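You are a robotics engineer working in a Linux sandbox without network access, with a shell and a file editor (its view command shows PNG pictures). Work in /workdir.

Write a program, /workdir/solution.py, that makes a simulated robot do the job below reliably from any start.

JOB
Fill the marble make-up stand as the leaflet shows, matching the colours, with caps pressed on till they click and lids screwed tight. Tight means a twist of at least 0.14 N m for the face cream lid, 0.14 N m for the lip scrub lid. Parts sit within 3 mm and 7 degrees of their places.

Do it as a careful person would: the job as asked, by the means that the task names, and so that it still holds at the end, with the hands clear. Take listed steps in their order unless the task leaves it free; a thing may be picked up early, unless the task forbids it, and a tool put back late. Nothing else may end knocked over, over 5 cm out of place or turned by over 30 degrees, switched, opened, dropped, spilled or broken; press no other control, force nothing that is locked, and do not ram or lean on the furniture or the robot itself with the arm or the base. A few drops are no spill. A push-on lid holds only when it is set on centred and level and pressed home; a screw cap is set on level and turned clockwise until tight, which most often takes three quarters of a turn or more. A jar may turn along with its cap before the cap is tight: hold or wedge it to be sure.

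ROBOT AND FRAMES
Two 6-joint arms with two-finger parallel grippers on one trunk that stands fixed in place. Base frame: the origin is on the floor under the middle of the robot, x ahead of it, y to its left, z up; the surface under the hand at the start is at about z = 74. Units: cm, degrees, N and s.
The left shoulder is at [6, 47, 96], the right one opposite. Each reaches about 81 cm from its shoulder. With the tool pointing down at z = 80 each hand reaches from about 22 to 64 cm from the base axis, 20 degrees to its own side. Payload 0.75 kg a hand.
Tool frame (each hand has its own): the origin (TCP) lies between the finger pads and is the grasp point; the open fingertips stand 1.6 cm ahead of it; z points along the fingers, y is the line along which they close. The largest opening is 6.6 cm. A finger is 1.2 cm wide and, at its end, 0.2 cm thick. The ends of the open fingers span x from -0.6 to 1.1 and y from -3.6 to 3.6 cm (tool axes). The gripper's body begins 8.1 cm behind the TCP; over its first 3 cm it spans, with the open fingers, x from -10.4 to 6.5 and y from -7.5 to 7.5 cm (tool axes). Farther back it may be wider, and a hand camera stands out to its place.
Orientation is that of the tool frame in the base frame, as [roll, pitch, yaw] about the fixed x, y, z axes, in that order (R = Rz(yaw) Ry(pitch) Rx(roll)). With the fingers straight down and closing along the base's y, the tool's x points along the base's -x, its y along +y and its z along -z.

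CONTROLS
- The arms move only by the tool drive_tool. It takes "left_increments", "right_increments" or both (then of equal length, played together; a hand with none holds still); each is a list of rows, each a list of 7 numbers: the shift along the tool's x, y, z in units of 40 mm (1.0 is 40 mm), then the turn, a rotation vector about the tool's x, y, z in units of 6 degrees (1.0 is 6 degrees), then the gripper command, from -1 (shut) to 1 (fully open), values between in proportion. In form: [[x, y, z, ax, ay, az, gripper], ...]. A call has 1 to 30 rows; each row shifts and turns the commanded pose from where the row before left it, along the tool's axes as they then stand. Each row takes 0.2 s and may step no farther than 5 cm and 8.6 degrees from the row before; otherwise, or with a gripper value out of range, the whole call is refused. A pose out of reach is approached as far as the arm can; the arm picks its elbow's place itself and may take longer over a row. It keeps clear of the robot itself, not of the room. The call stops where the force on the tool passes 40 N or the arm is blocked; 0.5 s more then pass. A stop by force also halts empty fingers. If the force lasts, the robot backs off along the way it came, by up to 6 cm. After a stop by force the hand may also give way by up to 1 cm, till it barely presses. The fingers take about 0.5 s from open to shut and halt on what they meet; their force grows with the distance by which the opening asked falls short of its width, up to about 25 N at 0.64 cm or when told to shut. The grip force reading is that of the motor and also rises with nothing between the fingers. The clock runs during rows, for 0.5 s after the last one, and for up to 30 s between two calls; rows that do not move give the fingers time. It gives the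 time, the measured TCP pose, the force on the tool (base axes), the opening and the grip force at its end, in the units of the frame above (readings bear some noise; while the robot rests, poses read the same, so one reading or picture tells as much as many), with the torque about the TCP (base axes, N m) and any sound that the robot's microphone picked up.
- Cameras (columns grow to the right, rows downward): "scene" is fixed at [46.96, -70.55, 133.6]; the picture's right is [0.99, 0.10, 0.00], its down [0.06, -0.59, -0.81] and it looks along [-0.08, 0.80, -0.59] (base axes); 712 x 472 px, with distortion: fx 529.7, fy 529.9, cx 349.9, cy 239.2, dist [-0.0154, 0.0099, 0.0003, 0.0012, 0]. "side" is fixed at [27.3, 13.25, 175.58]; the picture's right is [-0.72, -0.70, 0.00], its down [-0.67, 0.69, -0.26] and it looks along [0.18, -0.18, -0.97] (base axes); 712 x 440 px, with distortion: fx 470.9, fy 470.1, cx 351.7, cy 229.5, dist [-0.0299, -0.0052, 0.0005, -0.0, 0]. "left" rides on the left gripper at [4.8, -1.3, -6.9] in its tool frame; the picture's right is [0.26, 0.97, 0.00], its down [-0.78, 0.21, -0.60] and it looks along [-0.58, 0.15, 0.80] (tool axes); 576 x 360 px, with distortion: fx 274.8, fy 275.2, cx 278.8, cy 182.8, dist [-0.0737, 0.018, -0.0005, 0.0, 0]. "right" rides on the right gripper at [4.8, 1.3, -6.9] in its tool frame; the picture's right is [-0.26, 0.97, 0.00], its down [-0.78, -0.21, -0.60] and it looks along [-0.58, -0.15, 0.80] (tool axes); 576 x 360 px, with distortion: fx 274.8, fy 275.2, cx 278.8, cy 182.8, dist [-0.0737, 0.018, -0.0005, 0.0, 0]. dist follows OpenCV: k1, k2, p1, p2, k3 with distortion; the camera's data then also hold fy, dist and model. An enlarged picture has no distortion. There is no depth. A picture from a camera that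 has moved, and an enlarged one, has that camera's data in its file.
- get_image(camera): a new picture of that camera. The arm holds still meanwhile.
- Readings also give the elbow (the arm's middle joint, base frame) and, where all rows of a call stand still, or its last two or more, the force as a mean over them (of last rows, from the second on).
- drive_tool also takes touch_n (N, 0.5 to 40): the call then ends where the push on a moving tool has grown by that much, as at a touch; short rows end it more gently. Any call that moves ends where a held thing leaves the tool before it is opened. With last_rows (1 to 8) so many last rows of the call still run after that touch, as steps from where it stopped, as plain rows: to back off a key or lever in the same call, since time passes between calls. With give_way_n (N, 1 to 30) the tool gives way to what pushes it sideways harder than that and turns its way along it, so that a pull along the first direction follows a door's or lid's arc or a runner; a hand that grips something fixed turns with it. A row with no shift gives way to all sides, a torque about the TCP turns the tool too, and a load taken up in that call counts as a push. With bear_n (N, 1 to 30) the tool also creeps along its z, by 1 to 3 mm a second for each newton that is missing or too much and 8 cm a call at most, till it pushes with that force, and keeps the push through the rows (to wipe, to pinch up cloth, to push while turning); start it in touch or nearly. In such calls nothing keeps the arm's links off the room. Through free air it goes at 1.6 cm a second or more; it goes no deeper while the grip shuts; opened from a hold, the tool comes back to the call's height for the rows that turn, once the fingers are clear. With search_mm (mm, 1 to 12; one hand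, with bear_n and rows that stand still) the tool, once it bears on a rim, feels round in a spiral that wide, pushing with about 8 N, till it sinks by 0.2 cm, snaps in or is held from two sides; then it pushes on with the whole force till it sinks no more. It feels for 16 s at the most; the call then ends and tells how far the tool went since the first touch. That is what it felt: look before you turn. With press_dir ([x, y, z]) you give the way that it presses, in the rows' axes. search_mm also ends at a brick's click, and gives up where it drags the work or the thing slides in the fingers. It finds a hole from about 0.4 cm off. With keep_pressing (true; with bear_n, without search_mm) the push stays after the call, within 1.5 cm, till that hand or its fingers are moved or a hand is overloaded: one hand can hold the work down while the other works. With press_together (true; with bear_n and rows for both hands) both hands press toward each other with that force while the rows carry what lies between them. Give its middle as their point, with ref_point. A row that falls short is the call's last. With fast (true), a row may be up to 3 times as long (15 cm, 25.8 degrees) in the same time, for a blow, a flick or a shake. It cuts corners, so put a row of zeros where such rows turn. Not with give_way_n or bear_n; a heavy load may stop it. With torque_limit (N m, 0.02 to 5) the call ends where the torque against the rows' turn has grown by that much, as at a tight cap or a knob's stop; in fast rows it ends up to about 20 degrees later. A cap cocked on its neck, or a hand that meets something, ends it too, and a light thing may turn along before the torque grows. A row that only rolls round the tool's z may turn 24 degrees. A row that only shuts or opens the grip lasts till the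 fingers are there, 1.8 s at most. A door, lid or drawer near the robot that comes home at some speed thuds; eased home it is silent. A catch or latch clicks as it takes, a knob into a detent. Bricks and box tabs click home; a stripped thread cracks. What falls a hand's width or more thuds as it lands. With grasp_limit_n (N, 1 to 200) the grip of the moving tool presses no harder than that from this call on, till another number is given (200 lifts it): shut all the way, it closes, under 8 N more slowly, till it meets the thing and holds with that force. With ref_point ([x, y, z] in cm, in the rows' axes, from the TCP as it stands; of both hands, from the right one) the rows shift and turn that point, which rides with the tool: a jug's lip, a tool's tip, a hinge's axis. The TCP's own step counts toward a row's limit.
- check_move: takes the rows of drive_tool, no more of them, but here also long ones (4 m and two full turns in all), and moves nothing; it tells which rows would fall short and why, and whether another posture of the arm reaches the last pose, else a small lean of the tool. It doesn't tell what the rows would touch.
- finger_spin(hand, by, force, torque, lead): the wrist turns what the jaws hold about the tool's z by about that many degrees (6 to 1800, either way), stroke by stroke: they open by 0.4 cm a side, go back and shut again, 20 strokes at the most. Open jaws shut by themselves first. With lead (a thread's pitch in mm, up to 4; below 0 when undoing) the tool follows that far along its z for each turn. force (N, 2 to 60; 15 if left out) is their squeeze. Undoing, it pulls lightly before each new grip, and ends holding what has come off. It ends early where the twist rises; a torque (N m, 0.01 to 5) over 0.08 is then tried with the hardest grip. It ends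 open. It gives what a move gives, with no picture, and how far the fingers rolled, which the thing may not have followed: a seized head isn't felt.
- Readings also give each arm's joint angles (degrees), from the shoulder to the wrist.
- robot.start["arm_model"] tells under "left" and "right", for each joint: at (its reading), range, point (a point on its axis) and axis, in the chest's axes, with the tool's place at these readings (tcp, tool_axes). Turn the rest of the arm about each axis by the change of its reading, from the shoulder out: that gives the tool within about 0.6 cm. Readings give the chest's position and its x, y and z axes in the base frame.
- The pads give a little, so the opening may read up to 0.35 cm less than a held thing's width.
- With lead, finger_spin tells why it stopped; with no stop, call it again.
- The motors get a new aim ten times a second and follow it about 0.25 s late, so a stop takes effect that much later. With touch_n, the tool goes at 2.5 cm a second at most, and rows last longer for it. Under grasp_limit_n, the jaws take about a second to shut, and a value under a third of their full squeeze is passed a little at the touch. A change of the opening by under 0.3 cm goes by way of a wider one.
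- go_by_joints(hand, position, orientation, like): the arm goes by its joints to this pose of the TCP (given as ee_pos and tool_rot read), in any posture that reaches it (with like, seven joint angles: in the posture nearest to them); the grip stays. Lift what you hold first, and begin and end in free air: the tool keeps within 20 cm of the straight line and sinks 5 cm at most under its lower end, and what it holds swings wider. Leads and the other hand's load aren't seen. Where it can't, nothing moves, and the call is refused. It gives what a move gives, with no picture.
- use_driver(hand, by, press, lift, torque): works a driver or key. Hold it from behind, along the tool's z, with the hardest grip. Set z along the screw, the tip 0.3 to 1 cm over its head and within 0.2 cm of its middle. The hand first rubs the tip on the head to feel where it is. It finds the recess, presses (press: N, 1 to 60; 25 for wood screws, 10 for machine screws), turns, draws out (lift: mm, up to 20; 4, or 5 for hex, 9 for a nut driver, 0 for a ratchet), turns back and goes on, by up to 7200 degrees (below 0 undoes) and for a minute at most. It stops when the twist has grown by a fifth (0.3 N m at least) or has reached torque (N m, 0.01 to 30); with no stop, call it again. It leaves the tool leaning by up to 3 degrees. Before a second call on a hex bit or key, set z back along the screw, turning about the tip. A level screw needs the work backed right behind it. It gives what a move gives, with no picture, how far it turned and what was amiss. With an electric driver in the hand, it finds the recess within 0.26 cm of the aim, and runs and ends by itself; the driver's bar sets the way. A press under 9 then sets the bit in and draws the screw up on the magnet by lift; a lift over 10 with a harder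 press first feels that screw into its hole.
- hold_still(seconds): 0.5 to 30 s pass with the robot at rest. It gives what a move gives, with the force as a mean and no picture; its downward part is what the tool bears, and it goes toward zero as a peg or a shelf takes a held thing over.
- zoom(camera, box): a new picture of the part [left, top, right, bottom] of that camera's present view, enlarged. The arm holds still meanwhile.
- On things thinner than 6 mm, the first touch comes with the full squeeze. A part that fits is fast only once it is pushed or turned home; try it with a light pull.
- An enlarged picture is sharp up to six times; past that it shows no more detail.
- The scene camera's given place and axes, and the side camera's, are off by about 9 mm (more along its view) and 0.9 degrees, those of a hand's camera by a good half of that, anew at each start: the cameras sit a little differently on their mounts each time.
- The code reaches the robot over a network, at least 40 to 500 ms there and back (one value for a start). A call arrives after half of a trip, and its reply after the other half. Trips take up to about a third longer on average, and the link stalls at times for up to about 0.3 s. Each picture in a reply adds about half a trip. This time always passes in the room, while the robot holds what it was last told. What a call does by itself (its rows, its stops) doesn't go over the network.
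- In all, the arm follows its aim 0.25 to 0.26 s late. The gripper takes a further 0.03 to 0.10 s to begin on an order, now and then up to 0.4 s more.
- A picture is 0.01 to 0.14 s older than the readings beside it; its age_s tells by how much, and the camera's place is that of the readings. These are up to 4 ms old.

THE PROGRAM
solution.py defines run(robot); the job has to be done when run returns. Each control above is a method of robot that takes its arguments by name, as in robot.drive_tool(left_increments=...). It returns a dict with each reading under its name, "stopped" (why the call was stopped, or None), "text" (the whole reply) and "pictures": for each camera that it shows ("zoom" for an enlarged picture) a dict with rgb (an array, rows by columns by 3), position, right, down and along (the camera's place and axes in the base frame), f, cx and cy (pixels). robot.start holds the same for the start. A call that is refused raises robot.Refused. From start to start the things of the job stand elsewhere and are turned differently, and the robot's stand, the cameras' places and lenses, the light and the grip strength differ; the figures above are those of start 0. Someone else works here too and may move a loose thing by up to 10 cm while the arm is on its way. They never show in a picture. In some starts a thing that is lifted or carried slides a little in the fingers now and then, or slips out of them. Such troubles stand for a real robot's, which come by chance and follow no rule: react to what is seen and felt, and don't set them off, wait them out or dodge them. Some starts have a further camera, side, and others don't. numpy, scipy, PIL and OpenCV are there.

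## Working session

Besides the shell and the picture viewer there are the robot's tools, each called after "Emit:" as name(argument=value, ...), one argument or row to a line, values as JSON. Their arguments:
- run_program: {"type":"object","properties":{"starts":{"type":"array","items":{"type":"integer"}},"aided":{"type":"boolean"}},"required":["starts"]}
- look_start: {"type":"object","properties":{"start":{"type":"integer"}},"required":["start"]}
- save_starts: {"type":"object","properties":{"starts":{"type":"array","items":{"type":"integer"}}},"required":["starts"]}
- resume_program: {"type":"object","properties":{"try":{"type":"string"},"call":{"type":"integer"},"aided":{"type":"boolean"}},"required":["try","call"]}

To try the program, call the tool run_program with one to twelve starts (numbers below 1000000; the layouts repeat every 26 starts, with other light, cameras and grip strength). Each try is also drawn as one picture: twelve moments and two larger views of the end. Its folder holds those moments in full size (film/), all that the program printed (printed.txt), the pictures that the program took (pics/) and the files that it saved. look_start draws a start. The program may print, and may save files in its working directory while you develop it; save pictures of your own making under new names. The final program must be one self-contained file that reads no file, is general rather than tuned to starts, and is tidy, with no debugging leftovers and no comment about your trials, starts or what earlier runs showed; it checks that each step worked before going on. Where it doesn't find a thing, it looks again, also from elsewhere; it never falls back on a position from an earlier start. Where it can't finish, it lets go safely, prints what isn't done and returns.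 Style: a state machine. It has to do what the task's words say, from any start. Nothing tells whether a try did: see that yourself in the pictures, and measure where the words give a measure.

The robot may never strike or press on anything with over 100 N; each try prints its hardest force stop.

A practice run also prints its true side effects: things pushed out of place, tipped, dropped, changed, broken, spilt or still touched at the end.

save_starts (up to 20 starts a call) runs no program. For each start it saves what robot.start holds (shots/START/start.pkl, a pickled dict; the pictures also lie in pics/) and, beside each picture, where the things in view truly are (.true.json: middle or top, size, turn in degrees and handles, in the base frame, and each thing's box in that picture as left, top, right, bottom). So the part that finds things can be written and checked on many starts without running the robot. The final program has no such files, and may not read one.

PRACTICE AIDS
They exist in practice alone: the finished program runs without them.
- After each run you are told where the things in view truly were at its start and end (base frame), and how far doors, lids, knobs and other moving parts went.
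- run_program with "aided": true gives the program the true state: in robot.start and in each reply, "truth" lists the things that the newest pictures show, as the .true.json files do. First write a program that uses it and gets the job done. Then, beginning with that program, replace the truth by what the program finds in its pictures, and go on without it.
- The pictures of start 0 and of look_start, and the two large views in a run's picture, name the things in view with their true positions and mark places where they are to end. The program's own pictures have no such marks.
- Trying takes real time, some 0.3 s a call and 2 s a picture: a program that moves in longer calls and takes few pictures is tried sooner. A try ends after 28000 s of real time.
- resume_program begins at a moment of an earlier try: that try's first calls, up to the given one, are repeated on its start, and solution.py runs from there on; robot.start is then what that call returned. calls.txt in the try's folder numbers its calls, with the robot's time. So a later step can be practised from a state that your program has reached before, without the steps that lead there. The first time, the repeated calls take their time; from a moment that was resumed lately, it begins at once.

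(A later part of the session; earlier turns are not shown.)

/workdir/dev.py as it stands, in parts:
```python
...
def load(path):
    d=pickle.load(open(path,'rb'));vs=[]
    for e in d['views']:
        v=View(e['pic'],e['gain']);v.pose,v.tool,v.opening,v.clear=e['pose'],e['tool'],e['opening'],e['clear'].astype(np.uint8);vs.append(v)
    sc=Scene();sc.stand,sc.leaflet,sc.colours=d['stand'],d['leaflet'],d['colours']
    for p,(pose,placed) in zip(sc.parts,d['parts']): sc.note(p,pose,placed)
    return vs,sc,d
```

View /workdir/runs/026_start24/film.png

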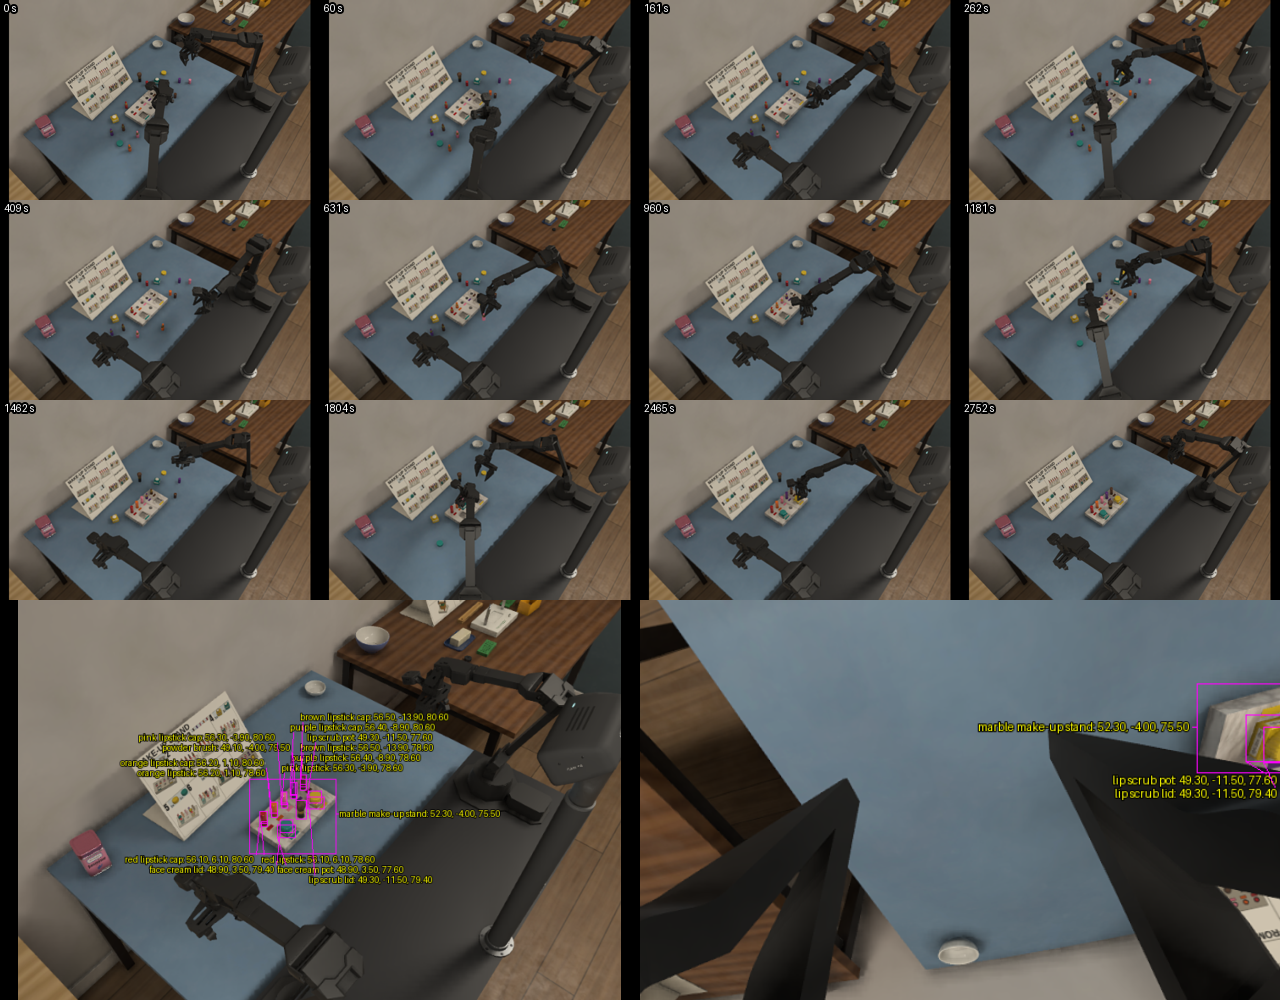

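View /workdir/runs/026_start123/film.png

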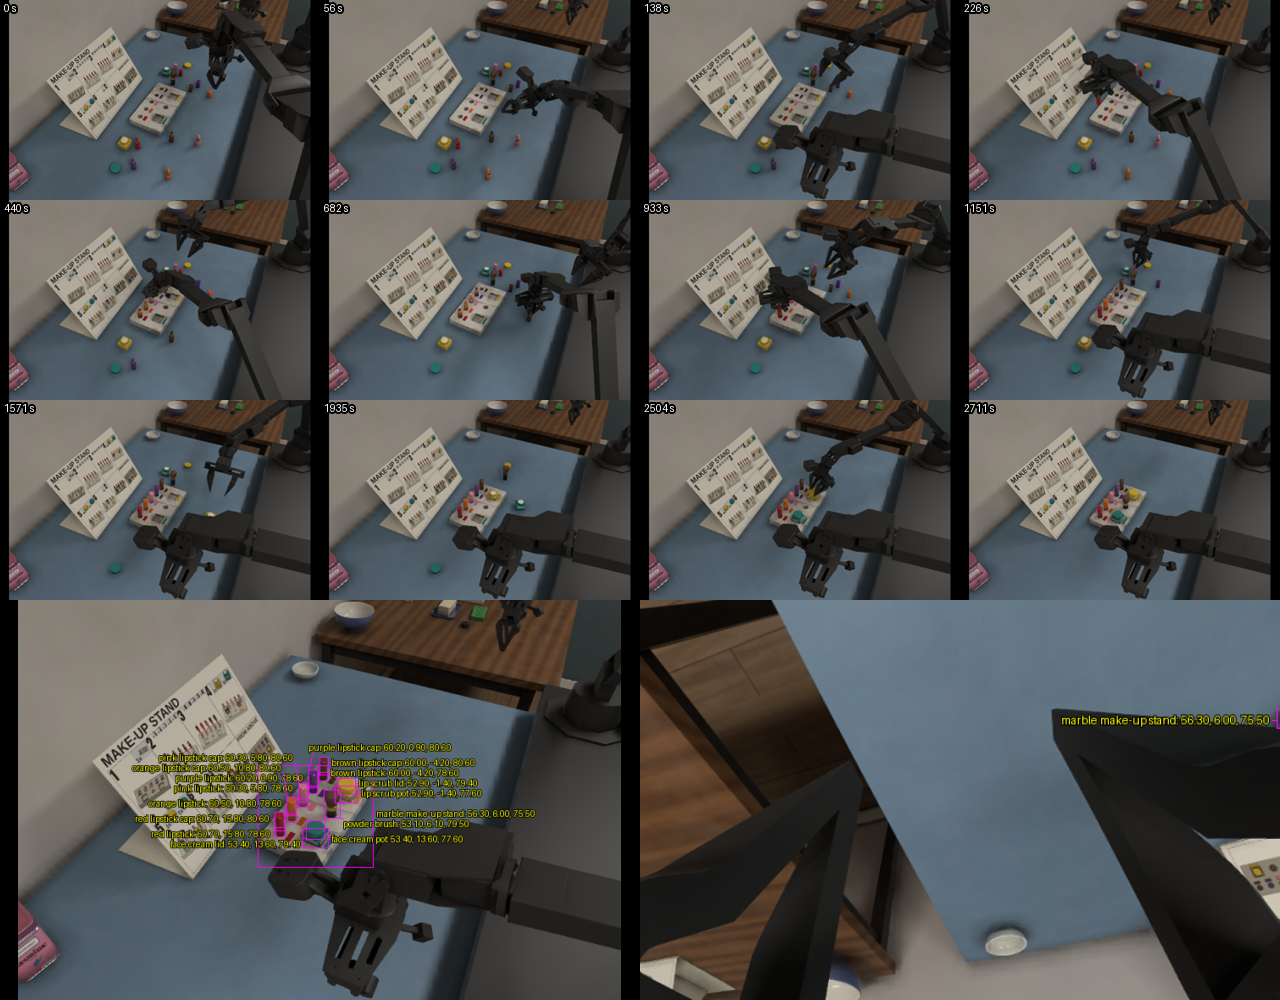

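```bash
cd /workdir && grep -n "#" solution.py | grep -v -- "-----" | cut -c1-150
```

```text
116:# A shape is a list of convex pieces, each a cloud of points in the frame of
117:# the thing: origin in the middle of its foot, z up. Lengths are in cm. A flat
118:# piece has a face, which is the direction from which it can be seen.
175:# The stand's places from left to right, seen from the robot: the lipsticks'
176:# holes and the pots' pockets, each with a coloured label in front of it.
189:# A finger's sections: z, the span of x, and the span of y beyond half the opening.
206:# Each colour is a streak in the plane (log r/g, log b/g) of a picture balanced
207:# on the table: its two ends, its width and its range of brightness.
221:# Shiny surfaces mirror their surroundings and so shade into other colours.
503:# Joints: base yaw, shoulder, elbow, forearm roll, wrist pitch, wrist roll.
557:# What the readings may be off by: the joints' zeros, their sag under the arm's
558:# weight, the shoulder's place and the hand camera's seat.
560:# How far the command must lead a joint before friction lets it follow.
562:# How freely each joint may be used for steering.
564:FREE_PUSH = 4.5     # friction alone reads as up to this upward force
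565:# Degrees of the elbow: nearly straight, the arm reads its friction as a great force.
799:# Ways to look at the stand for measuring an arm: swing, tilt, distance, roll,
800:# and how far to the arm's own side of the stand's middle it aims.
912:# Where the fingers take a part: the height of their pads, its width there, how
913:# far they open for it, and the degrees between the sides they can come from.
915:# A kind of part: its height, the radius of its foot and of its widest place,
916:# the height of its foot in the stand or on its base, how far it goes down from
917:# the first touch to there, and its grips; the second is for when it has fallen.
932:UNEVEN = 0.13       # the shades in an open end differ by more than this share
1120:            # A cap or lid can't be told from its base of the same colour.
1330:PAD = np.array([0.3, 0.0, 0.8])     # the middle between the fingertips, in the tool frame
1331:TRAVEL_Z = TABLE_Z + 11.0           # a carried part's foot is lifted this high
1334:MOST_TILT = 61                      # degrees between the fingers and the vertical
1335:EASY = 7.0                          # a way that costs less than this is taken at once
1336:STRETCH = 40.0                      # a way that costs more than this eats into the safety margins
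1337:RELAY = (37.0, 0.0)                 # both hands reach this spot well
1395:# One move of a part by one hand: to its goal (halt is None), or to a halt on the way.
1642:# Swing, tilt and distance of the first look at something, and of the next ones.
1645:# Where later tries at putting a part in aim, beside its measured place.
1647:# How far a part may stay above its seat when it is let go.
1650:# Readings of the wrist's twist in N m: with the lid turning freely it shows the wrist's
1651:# friction, about 0.1; the lid is tight where it is 0.14 above that, and twice that is safe.
1691:            except Exception as error:      # whatever went wrong, the hands must end safe
1704:    # -- helpers
1916:    # -- states
2001:        self.verify(arm.look(), 0.3)      # between the fingers it is in their shadow
2081:                # A lid that feels tight too soon has to feel so again in a new grip.
2111:            part.troubles = MOST_TROUBLES     # lifting it would pull its base out
```

Emit:
run_program(
  starts=[130,131,133,134,135,137,138,139,140,141,142,145],
)

```text
start 130: the program ran to its end; ended at 2290 s after 1507 calls; force stops 0; side effects: none; picture: runs/027_start130/film.png
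truly, at the start (base frame, cm): marble make-up stand middle [52.9, 5.9, 75.5], turned -91.0 degrees; red lipstick middle [51.1, 24.5, 77.2], turned -82.0 degrees; orange lipstick middle [45.9, 38.1, 77.2], turned -74.0 degrees; pink lipstick middle [46.2, 25.4, 77.2], turned -76.0 degrees; purple lipstick middle [51.9, 34.8, 77.2], turned -117.0 degrees; brown lipstick middle [38.4, 29.7, 77.2], turned -88.0 degrees; face cream pot middle [67.5, -19.4, 75.8], turned -56.0 degrees; lip scrub pot middle [60.6, 29.3, 75.8], turned -83.0 degrees; powder brush middle [59.7, -17.6, 78.1], turned -110.0 degrees; red lipstick cap middle [61.2, -24.9, 75.9], turned -61.0 degrees; orange lipstick cap middle [42.8, -17.0, 75.9], turned -65.0 degrees; pink lipstick cap middle [43.9, -26.6, 75.9], turned -105.0 degrees; purple lipstick cap middle [37.2, -16.3, 75.9], turned -104.0 degrees; brown lipstick cap middle [49.4, -10.9, 75.9], turned -71.0 degrees; face cream lid middle [57.4, 36.7, 74.7], turned -109.0 degrees; lip scrub lid middle [55.1, -27.8, 74.7], turned -83.0 degrees
truly, at the end (base frame, cm): marble make-up stand middle [52.9, 5.9, 75.5], turned -91.0 degrees; red lipstick middle [57.0, 15.9, 78.6], turned -105.0 degrees; orange lipstick middle [57.0, 10.9, 78.6], turned -72.0 degrees; pink lipstick middle [56.8, 5.9, 78.6], turned 177.0 degrees; purple lipstick middle [56.8, 0.9, 78.6], turned 145.0 degrees; brown lipstick middle [56.7, -4.1, 78.6], turned -147.0 degrees; face cream pot middle [49.8, 13.5, 77.6], turned 88.0 degrees; lip scrub pot middle [49.6, -1.5, 77.6], turned -92.0 degrees; powder brush middle [49.7, 6.0, 79.5], turned -142.0 degrees; red lipstick cap middle [57.0, 15.9, 80.6], turned -82.0 degrees; orange lipstick cap middle [57.0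, 10.9, 80.6], turned -23.0 degrees; pink lipstick cap middle [56.8, 5.9, 80.6], turned -40.0 degrees; purple lipstick cap middle [56.8, 0.9, 80.6], turned -178.0 degrees; brown lipstick cap middle [56.7, -4.1, 80.6], turned -26.0 degrees; face cream lid middle [49.8, 13.5, 79.4], turned 162.0 degrees; lip scrub lid middle [49.6, -1.5, 79.4], turned 161.0 degrees
The stand is filled.

start 131: the program ran to its end; ended at 2516 s after 1484 calls; force stops 0; side effects: none; picture: runs/027_start131/film.png
truly, at the start (base frame, cm): marble make-up stand middle [53.4, 6.4, 75.5], turned -96.0 degrees; red lipstick middle [50.3, 24.2, 77.2], turned -84.0 degrees; orange lipstick middle [36.5, 36.0, 77.2], turned -80.0 degrees; pink lipstick middle [46.5, 26.6, 77.2], turned -94.0 degrees; purple lipstick middle [55.5, 27.8, 77.2], turned -111.0 degrees; brown lipstick middle [36.0, 30.4, 77.2], turned -90.0 degrees; face cream pot middle [59.6, -18.3, 75.8], turned -85.0 degrees; lip scrub pot middle [61.1, 27.6, 75.8], turned -71.0 degrees; powder brush middle [65.3, -16.4, 78.1], turned -78.0 degrees; red lipstick cap middle [54.7, -22.3, 75.9], turned -96.0 degrees; orange lipstick cap middle [41.4, -15.6, 75.9], turned -62.0 degrees; pink lipstick cap middle [36.4, -17.2, 75.9], turned -85.0 degrees; purple lipstick cap middle [42.1, -22.3, 75.9], turned -70.0 degrees; brown lipstick cap middle [48.4, -15.7, 75.9], turned -84.0 degrees; face cream lid middle [61.6, 40.0, 74.7], turned -87.0 degrees; lip scrub lid middle [57.8, -30.5, 74.7], turned -89.0 degrees
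truly, at the end (base frame, cm): marble make-up stand middle [53.5, 6.4, 75.5], turned -96.0 degrees; red lipstick middle [58.5, 15.9, 78.6], turned -80.0 degrees; orange lipstick middle [57.9, 11.0, 78.6], turned -41.0 degrees; pink lipstick middle [57.5, 6.0, 78.6], turned -141.0 degrees; purple lipstick middle [56.9, 1.0, 78.6], turned 145.0 degrees; brown lipstick middle [56.4, -4.0, 78.6], turned -165.0 degrees; face cream pot middle [51.1, 14.2, 77.6], turned -8.0 degrees; lip scrub pot middle [49.5, -0.7, 77.6], turned -7.0 degrees; powder brush middle [50.3, 6.7, 79.5], turned -55.0 degrees; red lipstick cap middle [58.5, 15.9, 80.6], turned -71.0 degrees; orange lipstick cap middle [57.9, 11.0, 80.6], turned 58.0 degrees; pink lipstick cap middle [57.5, 6.0, 80.6], turned -24.0 degrees; purple lipstick cap middle [56.9, 1.0, 80.6], turned -152.0 degrees; brown lipstick cap middle [56.4, -4.0, 80.6], turned -128.0 degrees; face cream lid middle [51.1, 14.2, 79.4], turned 166.0 degrees; lip scrub lid middle [49.5, -0.7, 79.4], turned 169.0 degrees
pick, purple cap: it is no longer there
The stand is filled.

start 133: the program ran to its end; ended at 2447 s after 1576 calls; force stops 0; side effects: none; picture: runs/027_start133/film.png
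truly, at the start (base frame, cm): marble make-up stand middle [56.6, 6.3, 75.5], turned -88.0 degrees; red lipstick middle [40.7, 21.6, 77.2], turned -93.0 degrees; orange lipstick middle [40.6, 32.0, 77.2], turned -114.0 degrees; pink lipstick middle [35.8, 12.8, 77.2], turned -99.0 degrees; purple lipstick middle [52.6, 33.0, 77.2], turned -116.0 degrees; brown lipstick middle [60.4, 23.3, 77.2], turned -69.0 degrees; face cream pot middle [59.6, -16.0, 75.8], turned -112.0 degrees; lip scrub pot middle [62.7, 29.6, 75.8], turned -83.0 degrees; powder brush middle [68.1, -12.8, 78.1], turned -86.0 degrees; red lipstick cap middle [51.7, -24.4, 75.9], turned -90.0 degrees; orange lipstick cap middle [45.4, -9.0, 75.9], turned -106.0 degrees; pink lipstick cap middle [50.8, -32.5, 75.9], turned -106.0 degrees; purple lipstick cap middle [37.5, -22.4, 75.9], turned -72.0 degrees; brown lipstick cap middle [42.8, -14.8, 75.9], turned -104.0 degrees; face cream lid middle [70.8, 33.0, 74.7], turned -67.0 degrees; lip scrub lid middle [61.5, -29.8, 74.7], turned -80.0 degrees
truly, at the end (base frame, cm): marble make-up stand middle [56.6, 6.3, 75.5], turned -88.0 degrees; red lipstick middle [60.3, 16.4, 78.6], turned -116.0 degrees; orange lipstick middle [60.5, 11.4, 78.6], turned 122.0 degrees; pink lipstick middle [60.6, 6.4, 78.6], turned -40.0 degrees; purple lipstick middle [60.7, 1.4, 78.6], turned 136.0 degrees; brown lipstick middle [60.9, -3.6, 78.6], turned -126.0 degrees; face cream pot middle [53.2, 13.7, 77.6], turned -90.0 degrees; lip scrub pot middle [53.7, -1.3, 77.6], turned 90.0 degrees; powder brush middle [53.4, 6.2, 79.5], turned -69.0 degrees; red lipstick cap middle [60.3, 16.4, 80.6], turned -92.0 degrees; orange lipstick cap middle [60.5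, 11.4, 80.6], turned -44.0 degrees; pink lipstick cap middle [60.6, 6.4, 80.6], turned -20.0 degrees; purple lipstick cap middle [60.7, 1.4, 80.6], turned 174.0 degrees; brown lipstick cap middle [60.9, -3.6, 80.6], turned -135.0 degrees; face cream lid middle [53.2, 13.7, 79.4], turned -153.0 degrees; lip scrub lid middle [53.7, -1.3, 79.4], turned -125.0 degrees
pick, brown lipstick: things around it have been moved
pick, red cap: things around it have been moved
pick, brown cap: it is no longer there
The stand is filled.

start 134: the program ran to its end; ended at 2279 s after 1370 calls; force stops 0; side effects: none; picture: runs/027_start134/film.png
truly, at the start (base frame, cm): marble make-up stand middle [52.2, 2.9, 75.5], turned -106.0 degrees; red lipstick middle [42.1, 26.6, 77.2], turned -67.0 degrees; orange lipstick middle [52.5, 26.5, 77.2], turned -80.0 degrees; pink lipstick middle [34.5, 20.3, 77.2], turned -66.0 degrees; purple lipstick middle [51.3, 21.5, 77.2], turned -96.0 degrees; brown lipstick middle [48.3, 34.8, 77.2], turned -87.0 degrees; face cream pot middle [62.5, -18.8, 75.8], turned -69.0 degrees; lip scrub pot middle [60.7, 27.4, 75.8], turned -83.0 degrees; powder brush middle [71.7, -13.9, 78.1], turned -89.0 degrees; red lipstick cap middle [42.6, -22.3, 75.9], turned -113.0 degrees; orange lipstick cap middle [36.3, -11.5, 75.9], turned -52.0 degrees; pink lipstick cap middle [42.3, -31.0, 75.9], turned -109.0 degrees; purple lipstick cap middle [48.8, -16.2, 75.9], turned -117.0 degrees; brown lipstick cap middle [54.2, -15.1, 75.9], turned -101.0 degrees; face cream lid middle [57.6, 36.4, 74.7], turned -53.0 degrees; lip scrub lid middle [66.2, -26.4, 74.7], turned -87.0 degrees
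truly, at the end (base frame, cm): marble make-up stand middle [52.2, 2.9, 75.5], turned -106.0 degrees; red lipstick middle [58.7, 11.5, 78.6], turned -14.0 degrees; orange lipstick middle [57.3, 6.7, 78.6], turned -33.0 degrees; pink lipstick middle [56.0, 1.9, 78.6], turned 40.0 degrees; purple lipstick middle [54.7, -3.0, 78.6], turned -144.0 degrees; brown lipstick middle [53.3, -7.8, 78.6], turned -132.0 degrees; face cream pot middle [51.1, 11.0, 77.6], turned 73.0 degrees; lip scrub pot middle [47.1, -3.4, 77.6], turned -107.0 degrees; powder brush middle [49.1, 3.8, 79.5], turned -94.0 degrees; red lipstick cap middle [58.7, 11.5, 80.6], turned -66.0 degrees; orange lipstick cap middle [57.3, 6.7, 80.6], turned 4.0 degrees; pink lipstick cap middle [56.0, 1.9, 80.6], turned 179.0 degrees; purple lipstick cap middle [54.7, -3.0, 80.6], turned -66.0 degrees; brown lipstick cap middle [53.3, -7.8, 80.6], turned -97.0 degrees; face cream lid middle [51.1, 11.0, 79.4], turned -157.0 degrees; lip scrub lid middle [47.1, -3.4, 79.4], turned -173.0 degrees
pick, purple lipstick: things around it have been moved
pick, red cap: things around it have been moved
pick, teal pot: it is no longer there
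The stand is filled.

start 135: the program ran to its end; ended at 2414 s after 1596 calls; force stops 0; side effects: none; picture: runs/027_start135/film.png
truly, at the start (base frame, cm): marble make-up stand middle [54.1, 6.5, 75.5], turned -113.0 degrees; red lipstick middle [51.2, 25.2, 77.2], turned -100.0 degrees; orange lipstick middle [58.4, 30.0, 77.2], turned -88.0 degrees; pink lipstick middle [44.1, 25.3, 77.2], turned -110.0 degrees; purple lipstick middle [53.4, 31.5, 77.2], turned -82.0 degrees; brown lipstick middle [38.4, 30.1, 77.2], turned -72.0 degrees; face cream pot middle [61.9, -17.0, 75.8], turned -112.0 degrees; lip scrub pot middle [64.3, 28.5, 75.8], turned -118.0 degrees; powder brush middle [70.3, -16.7, 78.1], turned -80.0 degrees; red lipstick cap middle [64.1, -24.6, 75.9], turned -85.0 degrees; orange lipstick cap middle [42.8, -15.1, 75.9], turned -117.0 degrees; pink lipstick cap middle [47.4, -16.1, 75.9], turned -106.0 degrees; purple lipstick cap middle [44.0, -20.1, 75.9], turned -93.0 degrees; brown lipstick cap middle [54.2, -14.7, 75.9], turned -103.0 degrees; face cream lid middle [61.7, 35.2, 74.7], turned -81.0 degrees; lip scrub lid middle [55.7, -30.1, 74.7], turned -72.0 degrees
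truly, at the end (base frame, cm): marble make-up stand middle [54.1, 6.5, 75.5], turned -113.0 degrees; red lipstick middle [61.7, 14.2, 78.6], turned -158.0 degrees; orange lipstick middle [59.7, 9.6, 78.6], turned -77.0 degrees; pink lipstick middle [57.8, 4.9, 78.6], turned 168.0 degrees; purple lipstick middle [55.9, 0.3, 78.6], turned -30.0 degrees; brown lipstick middle [53.9, -4.3, 78.6], turned -113.0 degrees; face cream pot middle [54.1, 14.6, 77.6], turned -114.0 degrees; lip scrub pot middle [48.3, 0.8, 77.6], turned -114.0 degrees; powder brush middle [51.2, 7.8, 79.5], turned -59.0 degrees; red lipstick cap middle [61.7, 14.2, 80.6], turned 18.0 degrees; orange lipstick cap middle [59.7, 9.6, 80.6], turned 37.0 degrees; pink lipstick cap middle [57.8, 4.9, 80.6], turned -34.0 degrees; purple lipstick cap middle [55.9, 0.3, 80.6], turned -5.0 degrees; brown lipstick cap middle [53.9, -4.3, 80.6], turned -81.0 degrees; face cream lid middle [54.1, 14.6, 79.4], turned 164.0 degrees; lip scrub lid middle [48.3, 0.8, 79.4], turned -115.0 degrees
The stand is filled.

start 137: the program ran to its end; ended at 2456 s after 1442 calls; force stops 0; side effects: none; picture: runs/027_start137/film.png
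truly, at the start (base frame, cm): marble make-up stand middle [57.2, 7.9, 75.5], turned -84.0 degrees; red lipstick middle [51.9, 25.7, 77.2], turned -98.0 degrees; orange lipstick middle [39.9, 36.9, 77.2], turned -95.0 degrees; pink lipstick middle [56.6, 27.1, 77.2], turned -67.0 degrees; purple lipstick middle [43.6, 25.2, 77.2], turned -104.0 degrees; brown lipstick middle [44.5, 20.7, 77.2], turned -64.0 degrees; face cream pot middle [59.5, -14.2, 75.8], turned -44.0 degrees; lip scrub pot middle [63.6, 27.6, 75.8], turned -125.0 degrees; powder brush middle [68.1, -16.2, 78.1], turned -92.0 degrees; red lipstick cap middle [53.4, -23.0, 75.9], turned -71.0 degrees; orange lipstick cap middle [37.2, -12.8, 75.9], turned -122.0 degrees; pink lipstick cap middle [51.2, -28.8, 75.9], turned -87.0 degrees; purple lipstick cap middle [34.2, -8.8, 75.9], turned -92.0 degrees; brown lipstick cap middle [42.6, -14.4, 75.9], turned -122.0 degrees; face cream lid middle [53.6, 37.8, 74.7], turned -123.0 degrees; lip scrub lid middle [57.7, -30.0, 74.7], turned -88.0 degrees
truly, at the end (base frame, cm): marble make-up stand middle [57.2, 7.9, 75.5], turned -84.0 degrees; red lipstick middle [60.3, 18.3, 78.6], turned -129.0 degrees; orange lipstick middle [60.8, 13.3, 78.6], turned -41.0 degrees; pink lipstick middle [61.2, 8.3, 78.6], turned -153.0 degrees; purple lipstick middle [61.7, 3.4, 78.6], turned -172.0 degrees; brown lipstick middle [62.3, -1.6, 78.6], turned -153.0 degrees; face cream pot middle [53.3, 15.1, 77.6], turned 94.0 degrees; lip scrub pot middle [54.8, 0.1, 77.6], turned 95.0 degrees; powder brush middle [54.1, 7.6, 79.5], turned -85.0 degrees; red lipstick cap middle [60.3, 18.3, 80.6], turned -59.0 degrees; orange lipstick cap middle [60.8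, 13.3, 80.6], turned -134.0 degrees; pink lipstick cap middle [61.2, 8.3, 80.6], turned 16.0 degrees; purple lipstick cap middle [61.7, 3.4, 80.6], turned -51.0 degrees; brown lipstick cap middle [62.3, -1.6, 80.6], turned 177.0 degrees; face cream lid middle [53.3, 15.1, 79.4], turned 146.0 degrees; lip scrub lid middle [54.8, 0.1, 79.4], turned 173.0 degrees
The stand is filled.

start 138: the program ran to its end; ended at 5211 s after 3219 calls; force stops 0; side effects: none; picture: runs/027_start138/film.png
truly, at the start (base frame, cm): marble make-up stand middle [56.1, 5.9, 75.5], turned -101.0 degrees; red lipstick middle [39.8, 21.2, 77.2], turned -106.0 degrees; orange lipstick middle [48.1, 35.4, 77.2], turned -76.0 degrees; pink lipstick middle [39.7, 16.7, 77.2], turned -91.0 degrees; purple lipstick middle [43.2, 26.1, 77.2], turned -114.0 degrees; brown lipstick middle [54.8, 35.6, 77.2], turned -100.0 degrees; face cream pot middle [59.4, -19.0, 75.8], turned -73.0 degrees; lip scrub pot middle [61.1, 29.1, 75.8], turned -118.0 degrees; powder brush middle [67.6, -17.3, 78.1], turned -55.0 degrees; red lipstick cap middle [43.1, -8.6, 75.9], turned -122.0 degrees; orange lipstick cap middle [43.5, -14.1, 75.9], turned -61.0 degrees; pink lipstick cap middle [42.4, -26.3, 75.9], turned -115.0 degrees; purple lipstick cap middle [52.6, -22.0, 75.9], turned -91.0 degrees; brown lipstick cap middle [59.5, -12.7, 75.9], turned -115.0 degrees; face cream lid middle [67.5, 34.1, 74.7], turned -91.0 degrees; lip scrub lid middle [62.9, -28.6, 74.7], turned -78.0 degrees
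truly, at the end (base frame, cm): marble make-up stand middle [56.1, 5.9, 75.5], turned -101.0 degrees; red lipstick middle [62.0, 15.0, 78.6], turned -23.0 degrees; orange lipstick middle [61.0, 10.0, 78.6], turned 0.0 degrees; pink lipstick middle [60.0, 5.2, 78.6], turned -125.0 degrees; purple lipstick middle [59.0, 0.3, 78.6], turned 169.0 degrees; brown lipstick middle [58.0, -4.7, 78.6], turned -179.0 degrees; face cream pot middle [55.3, 14.0, 78.9], turned -71.0 degrees; lip scrub pot middle [51.5, -0.8, 77.6], turned 167.0 degrees; powder brush middle [52.9, 6.6, 79.5], turned -33.0 degrees; red lipstick cap middle [62.0, 15.0, 80.6], turned -111.0 degrees; orange lipstick cap middle [61.0, 10.0, 80.6], turned 27.0 degrees; pink lipstick cap middle [60.0, 5.2, 80.6], turned -7.0 degrees; purple lipstick cap middle [59.0, 0.3, 80.6], turned -23.0 degrees; brown lipstick cap middle [58.0, -4.7, 80.6], turned -80.0 degrees; face cream lid middle [54.2, 14.3, 80.6], turned -166.0 degrees; lip scrub lid middle [51.5, -0.8, 79.4], turned -168.0 degrees
pick, yellow pot: it is no longer there
aim, teal lid: it can't be made out in the fingers
put, teal lid: it doesn't go in
carry, teal lid: it sits too askew in the fingers
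aim, teal lid: it can't be made out in the fingers
put, teal lid: it doesn't go in
put, teal lid: it doesn't go in
put, teal lid: it doesn't go in
aim, teal lid: it can't be made out in the fingers
aim, teal lid: it can't be made out in the fingers
carry, teal lid: it sits too askew in the fingers
tighten, teal lid: the fingers meet something
pick, teal pot: it is no longer there
pick, teal lid: the fingers haven't got it
Not done: teal pot, teal lid

start 139: the program ran to its end; ended at 2259 s after 1374 calls; force stops 0; side effects: none; picture: runs/027_start139/film.png
truly, at the start (base frame, cm): marble make-up stand middle [51.7, 6.6, 75.5], turned -111.0 degrees; red lipstick middle [51.7, 25.2, 77.2], turned -114.0 degrees; orange lipstick middle [46.3, 36.0, 77.2], turned -70.0 degrees; pink lipstick middle [38.9, 25.4, 77.2], turned -79.0 degrees; purple lipstick middle [45.0, 27.1, 77.2], turned -101.0 degrees; brown lipstick middle [42.3, 31.9, 77.2], turned -87.0 degrees; face cream pot middle [59.7, -14.4, 75.8], turned -85.0 degrees; lip scrub pot middle [60.9, 28.7, 75.8], turned -99.0 degrees; powder brush middle [67.2, -17.4, 78.1], turned -96.0 degrees; red lipstick cap middle [53.4, -22.0, 75.9], turned -68.0 degrees; orange lipstick cap middle [34.1, -10.1, 75.9], turned -62.0 degrees; pink lipstick cap middle [49.6, -29.4, 75.9], turned -97.0 degrees; purple lipstick cap middle [44.8, -21.4, 75.9], turned -124.0 degrees; brown lipstick cap middle [53.6, -12.1, 75.9], turned -55.0 degrees; face cream lid middle [60.1, 37.9, 74.7], turned -103.0 degrees; lip scrub lid middle [65.0, -25.4, 74.7], turned -84.0 degrees
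truly, at the end (base frame, cm): marble make-up stand middle [51.7, 6.6, 75.5], turned -111.0 degrees; red lipstick middle [59.0, 14.5, 78.6], turned -109.0 degrees; orange lipstick middle [57.2, 9.8, 78.6], turned 21.0 degrees; pink lipstick middle [55.4, 5.2, 78.6], turned -133.0 degrees; purple lipstick middle [53.6, 0.5, 78.6], turned 167.0 degrees; brown lipstick middle [51.9, -4.2, 78.6], turned 13.0 degrees; face cream pot middle [51.3, 14.8, 77.6], turned -22.0 degrees; lip scrub pot middle [46.0, 0.7, 77.6], turned -112.0 degrees; powder brush middle [48.6, 7.8, 79.5], turned -82.0 degrees; red lipstick cap middle [59.0, 14.5, 80.6], turned -6.0 degrees; orange lipstick cap middle [57.2, 9.8, 80.6], turned -6.0 degrees; pink lipstick cap middle [55.4, 5.2, 80.6], turned 16.0 degrees; purple lipstick cap middle [53.6, 0.5, 80.6], turned -37.0 degrees; brown lipstick cap middle [51.9, -4.2, 80.6], turned -26.0 degrees; face cream lid middle [51.3, 14.8, 79.4], turned 140.0 degrees; lip scrub lid middle [46.0, 0.7, 79.4], turned -171.0 degrees
The stand is filled.

start 140: the program ran to its end; ended at 2117 s after 1419 calls; force stops 0; side effects: none; picture: runs/027_start140/film.png
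truly, at the start (base frame, cm): marble make-up stand middle [57.9, 6.1, 75.5], turned -99.0 degrees; red lipstick middle [45.3, 16.2, 77.2], turned -105.0 degrees; orange lipstick middle [41.0, 26.5, 77.2], turned -85.0 degrees; pink lipstick middle [38.7, 15.8, 77.2], turned -60.0 degrees; purple lipstick middle [46.4, 27.6, 77.2], turned -76.0 degrees; brown lipstick middle [38.1, 31.2, 77.2], turned -79.0 degrees; face cream pot middle [61.9, -16.0, 75.8], turned -107.0 degrees; lip scrub pot middle [67.1, 29.9, 75.8], turned -86.0 degrees; powder brush middle [70.2, -12.3, 78.1], turned -70.0 degrees; red lipstick cap middle [60.7, -22.4, 75.9], turned -85.0 degrees; orange lipstick cap middle [40.2, -12.1, 75.9], turned -115.0 degrees; pink lipstick cap middle [41.2, -16.9, 75.9], turned -99.0 degrees; purple lipstick cap middle [51.4, -19.1, 75.9], turned -92.0 degrees; brown lipstick cap middle [40.2, -3.5, 75.9], turned -60.0 degrees; face cream lid middle [56.4, 28.6, 74.7], turned -127.0 degrees; lip scrub lid middle [60.7, -28.1, 74.7], turned -108.0 degrees
truly, at the end (base frame, cm): marble make-up stand middle [57.9, 6.1, 75.5], turned -99.0 degrees; red lipstick middle [63.5, 15.3, 78.6], turned -148.0 degrees; orange lipstick middle [62.7, 10.4, 78.6], turned -132.0 degrees; pink lipstick middle [61.9, 5.4, 78.6], turned -99.0 degrees; purple lipstick middle [61.1, 0.5, 78.6], turned -80.0 degrees; brown lipstick middle [60.3, -4.5, 78.6], turned -100.0 degrees; face cream pot middle [56.0, 14.0, 77.6], turned -11.0 degrees; lip scrub pot middle [53.6, -0.8, 77.6], turned -101.0 degrees; powder brush middle [54.8, 6.6, 79.5], turned -52.0 degrees; red lipstick cap middle [63.5, 15.3, 80.6], turned 7.0 degrees; orange lipstick cap middle [62.7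, 10.4, 80.6], turned -65.0 degrees; pink lipstick cap middle [61.9, 5.4, 80.6], turned -49.0 degrees; purple lipstick cap middle [61.1, 0.5, 80.6], turned -21.0 degrees; brown lipstick cap middle [60.3, -4.5, 80.6], turned -121.0 degrees; face cream lid middle [56.0, 14.0, 79.4], turned 134.0 degrees; lip scrub lid middle [53.6, -0.8, 79.4], turned 150.0 degrees
The stand is filled.

start 141: the program ran to its end; ended at 2349 s after 1558 calls; force stops 0; side effects: none; picture: runs/027_start141/film.png
truly, at the start (base frame, cm): marble make-up stand middle [55.9, 5.1, 75.5], turned -97.0 degrees; red lipstick middle [51.8, 22.8, 77.2], turned -88.0 degrees; orange lipstick middle [52.2, 36.5, 77.2], turned -79.0 degrees; pink lipstick middle [38.5, 18.9, 77.2], turned -89.0 degrees; purple lipstick middle [46.9, 23.0, 77.2], turned -116.0 degrees; brown lipstick middle [37.7, 28.7, 77.2], turned -100.0 degrees; face cream pot middle [66.7, -19.3, 75.8], turned -74.0 degrees; lip scrub pot middle [65.1, 27.2, 75.8], turned -122.0 degrees; powder brush middle [60.7, -15.0, 78.1], turned -80.0 degrees; red lipstick cap middle [58.7, -22.3, 75.9], turned -70.0 degrees; orange lipstick cap middle [41.2, -11.8, 75.9], turned -99.0 degrees; pink lipstick cap middle [47.3, -15.3, 75.9], turned -90.0 degrees; purple lipstick cap middle [36.5, -18.3, 75.9], turned -63.0 degrees; brown lipstick cap middle [40.7, -4.3, 75.9], turned -54.0 degrees; face cream lid middle [54.2, 30.2, 74.7], turned -63.0 degrees; lip scrub lid middle [63.8, -29.8, 74.7], turned -63.0 degrees
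truly, at the end (base frame, cm): marble make-up stand middle [55.9, 5.1, 75.5], turned -97.0 degrees; red lipstick middle [61.1, 14.5, 78.6], turned -109.0 degrees; orange lipstick middle [60.5, 9.6, 78.6], turned -148.0 degrees; pink lipstick middle [59.9, 4.6, 78.6], turned -134.0 degrees; purple lipstick middle [59.3, -0.4, 78.6], turned 150.0 degrees; brown lipstick middle [58.8, -5.4, 78.6], turned -145.0 degrees; face cream pot middle [53.6, 12.9, 77.6], turned 82.0 degrees; lip scrub pot middle [51.9, -2.0, 77.6], turned -98.0 degrees; powder brush middle [52.8, 5.4, 79.5], turned -101.0 degrees; red lipstick cap middle [61.1, 14.5, 80.6], turned 29.0 degrees; orange lipstick cap middle [60.5, 9.6, 80.6], turned -46.0 degrees; pink lipstick cap middle [59.9, 4.6, 80.6], turned 0.0 degrees; purple lipstick cap middle [59.3, -0.4, 80.6], turned -146.0 degrees; brown lipstick cap middle [58.8, -5.4, 80.6], turned -98.0 degrees; face cream lid middle [53.6, 12.9, 79.4], turned -154.0 degrees; lip scrub lid middle [51.9, -2.0, 79.4], turned -138.0 degrees
The stand is filled.

start 142: the program ran to its end; ended at 2337 s after 1440 calls; force stops 0; side effects: none; picture: runs/027_start142/film.png
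truly, at the start (base frame, cm): marble make-up stand middle [55.6, 5.3, 75.5], turned -97.0 degrees; red lipstick middle [51.1, 23.8, 77.2], turned -70.0 degrees; orange lipstick middle [60.5, 40.5, 77.2], turned -92.0 degrees; pink lipstick middle [55.8, 24.0, 77.2], turned -53.0 degrees; purple lipstick middle [42.8, 30.0, 77.2], turned -61.0 degrees; brown lipstick middle [41.1, 22.6, 77.2], turned -91.0 degrees; face cream pot middle [60.6, -19.4, 75.8], turned -86.0 degrees; lip scrub pot middle [63.2, 27.3, 75.8], turned -118.0 degrees; powder brush middle [71.6, -14.5, 78.1], turned -90.0 degrees; red lipstick cap middle [52.5, -23.3, 75.9], turned -106.0 degrees; orange lipstick cap middle [41.4, -11.6, 75.9], turned -51.0 degrees; pink lipstick cap middle [48.3, -29.3, 75.9], turned -105.0 degrees; purple lipstick cap middle [48.1, -15.5, 75.9], turned -128.0 degrees; brown lipstick cap middle [53.1, -13.3, 75.9], turned -117.0 degrees; face cream lid middle [53.2, 31.0, 74.7], turned -52.0 degrees; lip scrub lid middle [57.4, -26.8, 74.7], turned -96.0 degrees
truly, at the end (base frame, cm): marble make-up stand middle [55.6, 5.2, 75.5], turned -97.0 degrees; red lipstick middle [60.7, 14.7, 78.6], turned -130.0 degrees; orange lipstick middle [60.2, 9.7, 78.6], turned -51.0 degrees; pink lipstick middle [59.5, 4.8, 78.6], turned 14.0 degrees; purple lipstick middle [59.0, -0.2, 78.6], turned -161.0 degrees; brown lipstick middle [58.4, -5.1, 78.6], turned -157.0 degrees; face cream pot middle [53.3, 13.1, 77.6], turned -8.0 degrees; lip scrub pot middle [51.5, -1.8, 77.6], turned -98.0 degrees; powder brush middle [52.4, 5.6, 79.5], turned -70.0 degrees; red lipstick cap middle [60.7, 14.7, 80.6], turned -30.0 degrees; orange lipstick cap middle [60.2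, 9.7, 80.6], turned 6.0 degrees; pink lipstick cap middle [59.5, 4.8, 80.6], turned 6.0 degrees; purple lipstick cap middle [59.0, -0.2, 80.6], turned -53.0 degrees; brown lipstick cap middle [58.4, -5.1, 80.6], turned -76.0 degrees; face cream lid middle [53.3, 13.1, 79.4], turned -124.0 degrees; lip scrub lid middle [51.5, -1.8, 79.4], turned -149.0 degrees
The stand is filled.

start 145: the program ran to its end; ended at 2484 s after 1454 calls; force stops 0; side effects: none; picture: runs/027_start145/film.png
truly, at the start (base frame, cm): marble make-up stand middle [56.3, 16.0, 75.5], turned -97.0 degrees; red lipstick middle [40.9, 29.8, 77.2], turned -125.0 degrees; orange lipstick middle [39.8, 35.8, 77.2], turned -117.0 degrees; pink lipstick middle [56.2, 37.8, 77.2], turned -97.0 degrees; purple lipstick middle [54.5, 42.2, 77.2], turned -82.0 degrees; brown lipstick middle [34.3, 37.7, 77.2], turned -65.0 degrees; face cream pot middle [62.6, -8.4, 75.8], turned -66.0 degrees; lip scrub pot middle [61.6, 34.5, 75.8], turned -107.0 degrees; powder brush middle [66.0, -1.8, 78.1], turned -95.0 degrees; red lipstick cap middle [57.5, -2.2, 75.9], turned -60.0 degrees; orange lipstick cap middle [55.6, -9.8, 75.9], turned -55.0 degrees; pink lipstick cap middle [57.5, -20.2, 75.9], turned -58.0 degrees; purple lipstick cap middle [43.0, -7.6, 75.9], turned -50.0 degrees; brown lipstick cap middle [41.3, 1.8, 75.9], turned -85.0 degrees; face cream lid middle [59.2, 50.4, 74.7], turned -103.0 degrees; lip scrub lid middle [64.6, -16.9, 74.7], turned -123.0 degrees
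truly, at the end (base frame, cm): marble make-up stand middle [56.3, 16.0, 75.5], turned -97.0 degrees; red lipstick middle [61.6, 25.4, 78.6], turned -64.0 degrees; orange lipstick middle [60.9, 20.4, 78.6], turned -97.0 degrees; pink lipstick middle [60.3, 15.5, 78.6], turned -158.0 degrees; purple lipstick middle [59.6, 10.5, 78.6], turned -145.0 degrees; brown lipstick middle [59.0, 5.5, 78.6], turned -157.0 degrees; face cream pot middle [54.1, 23.8, 77.6], turned 81.0 degrees; lip scrub pot middle [52.2, 9.0, 77.6], turned -98.0 degrees; powder brush middle [53.1, 16.4, 79.5], turned 0.0 degrees; red lipstick cap middle [61.6, 25.4, 80.6], turned 29.0 degrees; orange lipstick cap middle [60.9, 20.4, 80.6], turned 95.0 degrees; pink lipstick cap middle [60.3, 15.5, 80.6], turned 66.0 degrees; purple lipstick cap middle [59.7, 10.5, 80.6], turned -12.0 degrees; brown lipstick cap middle [59.0, 5.5, 80.6], turned -89.0 degrees; face cream lid middle [54.1, 23.8, 79.4], turned 146.0 degrees; lip scrub lid middle [52.2, 9.0, 79.4], turned -132.0 degrees
The stand is filled.
```

```bash
cd /workdir; cp -r runs/027_start138/pics /tmp/p138; ls runs/027_start138/pics/*.png | wc -l; python3 - <<'EOF'
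import glob,json,re
calls={int(l.split()[0]):l.split()[1] for l in open('runs/027_start138/calls.txt') if l[0].isdigit()}
fs=sorted(glob.glob('runs/027_start138/pics/*_zoom.json'),key=lambda f:int(re.findall(r'(\d+)_zoom',f)[0]))
print(len(fs),fs[-1],json.load(open(fs[-1])))
EOF
grep -c zoom runs/027_start138/calls.txt
```

```text
596
592 runs/027_start138/pics/3303_zoom.json {'position': [37.11, 1.64, 99.51], 'right': [0.0045, 0.9963, 0.0861], 'down': [0.4802, -0.0777, 0.8737], 'along': [0.8771, 0.0374, -0.4788], 'f': 253.5, 'cx': 278.5, 'cy': 181.5, 'age_s': 0.095}
592
```

View /workdir/runs/027_start138/film.png

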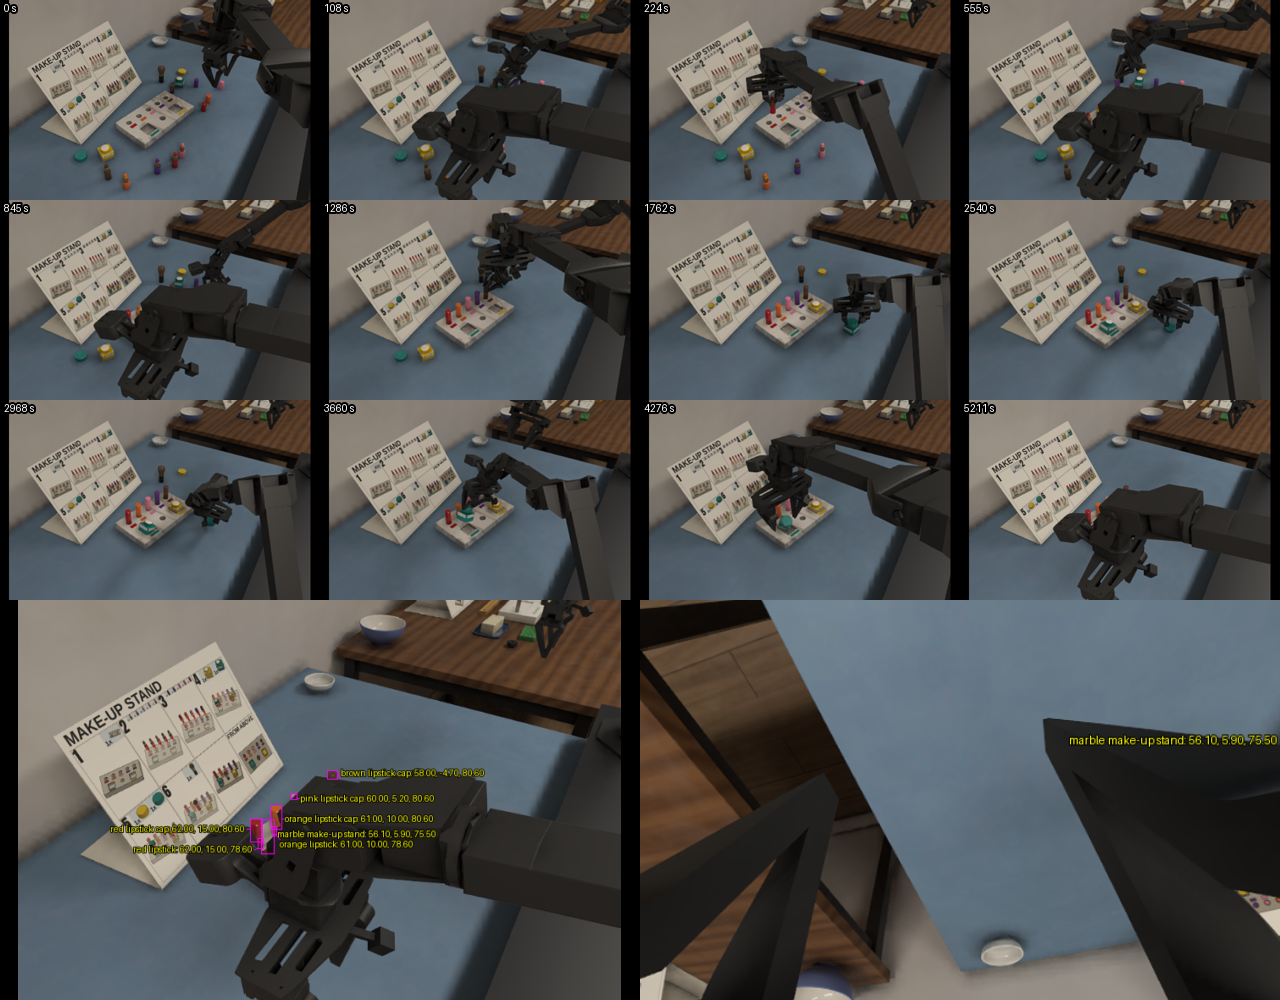

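```bash
cd /workdir && cat > mont2.py <<'EOF'
import glob,re,sys,cv2,numpy as np
run,t0,t1=sys.argv[1],float(sys.argv[2]),float(sys.argv[3])
Z=[(int(l.split()[0]),float(l.split()[1])) for l in open(f'runs/{run}/calls.txt') if l[0].isdigit() and 'zoom' in l]
fs=sorted(glob.glob(f'runs/{run}/pics/*_zoom.png'),key=lambda f:int(re.findall(r'(\d+)_zoom',f)[0]))
ims=[]
for (n,t),f in zip(Z,fs):
    if t0<=t<=t1:
        im=cv2.resize(cv2.imread(f)[::-1,::-1],(384,240),interpolation=cv2.INTER_AREA);im=np.clip(im*1.3,0,255).astype(np.uint8)
        cv2.putText(im,f'{n} {t:.0f}s',(4,16),0,.55,(0,255,255),1);ims.append(im)
ims=ims[:20]
while len(ims)%4: ims.append(ims[0]*0)
cv2.imwrite('pics/a.png',np.vstack([np.hstack(ims[i:i+4]) for i in range(0,len(ims),4)]))
EOF
python3 mont2.py 027_start138 1700 1930
```

```text
(no output)
```

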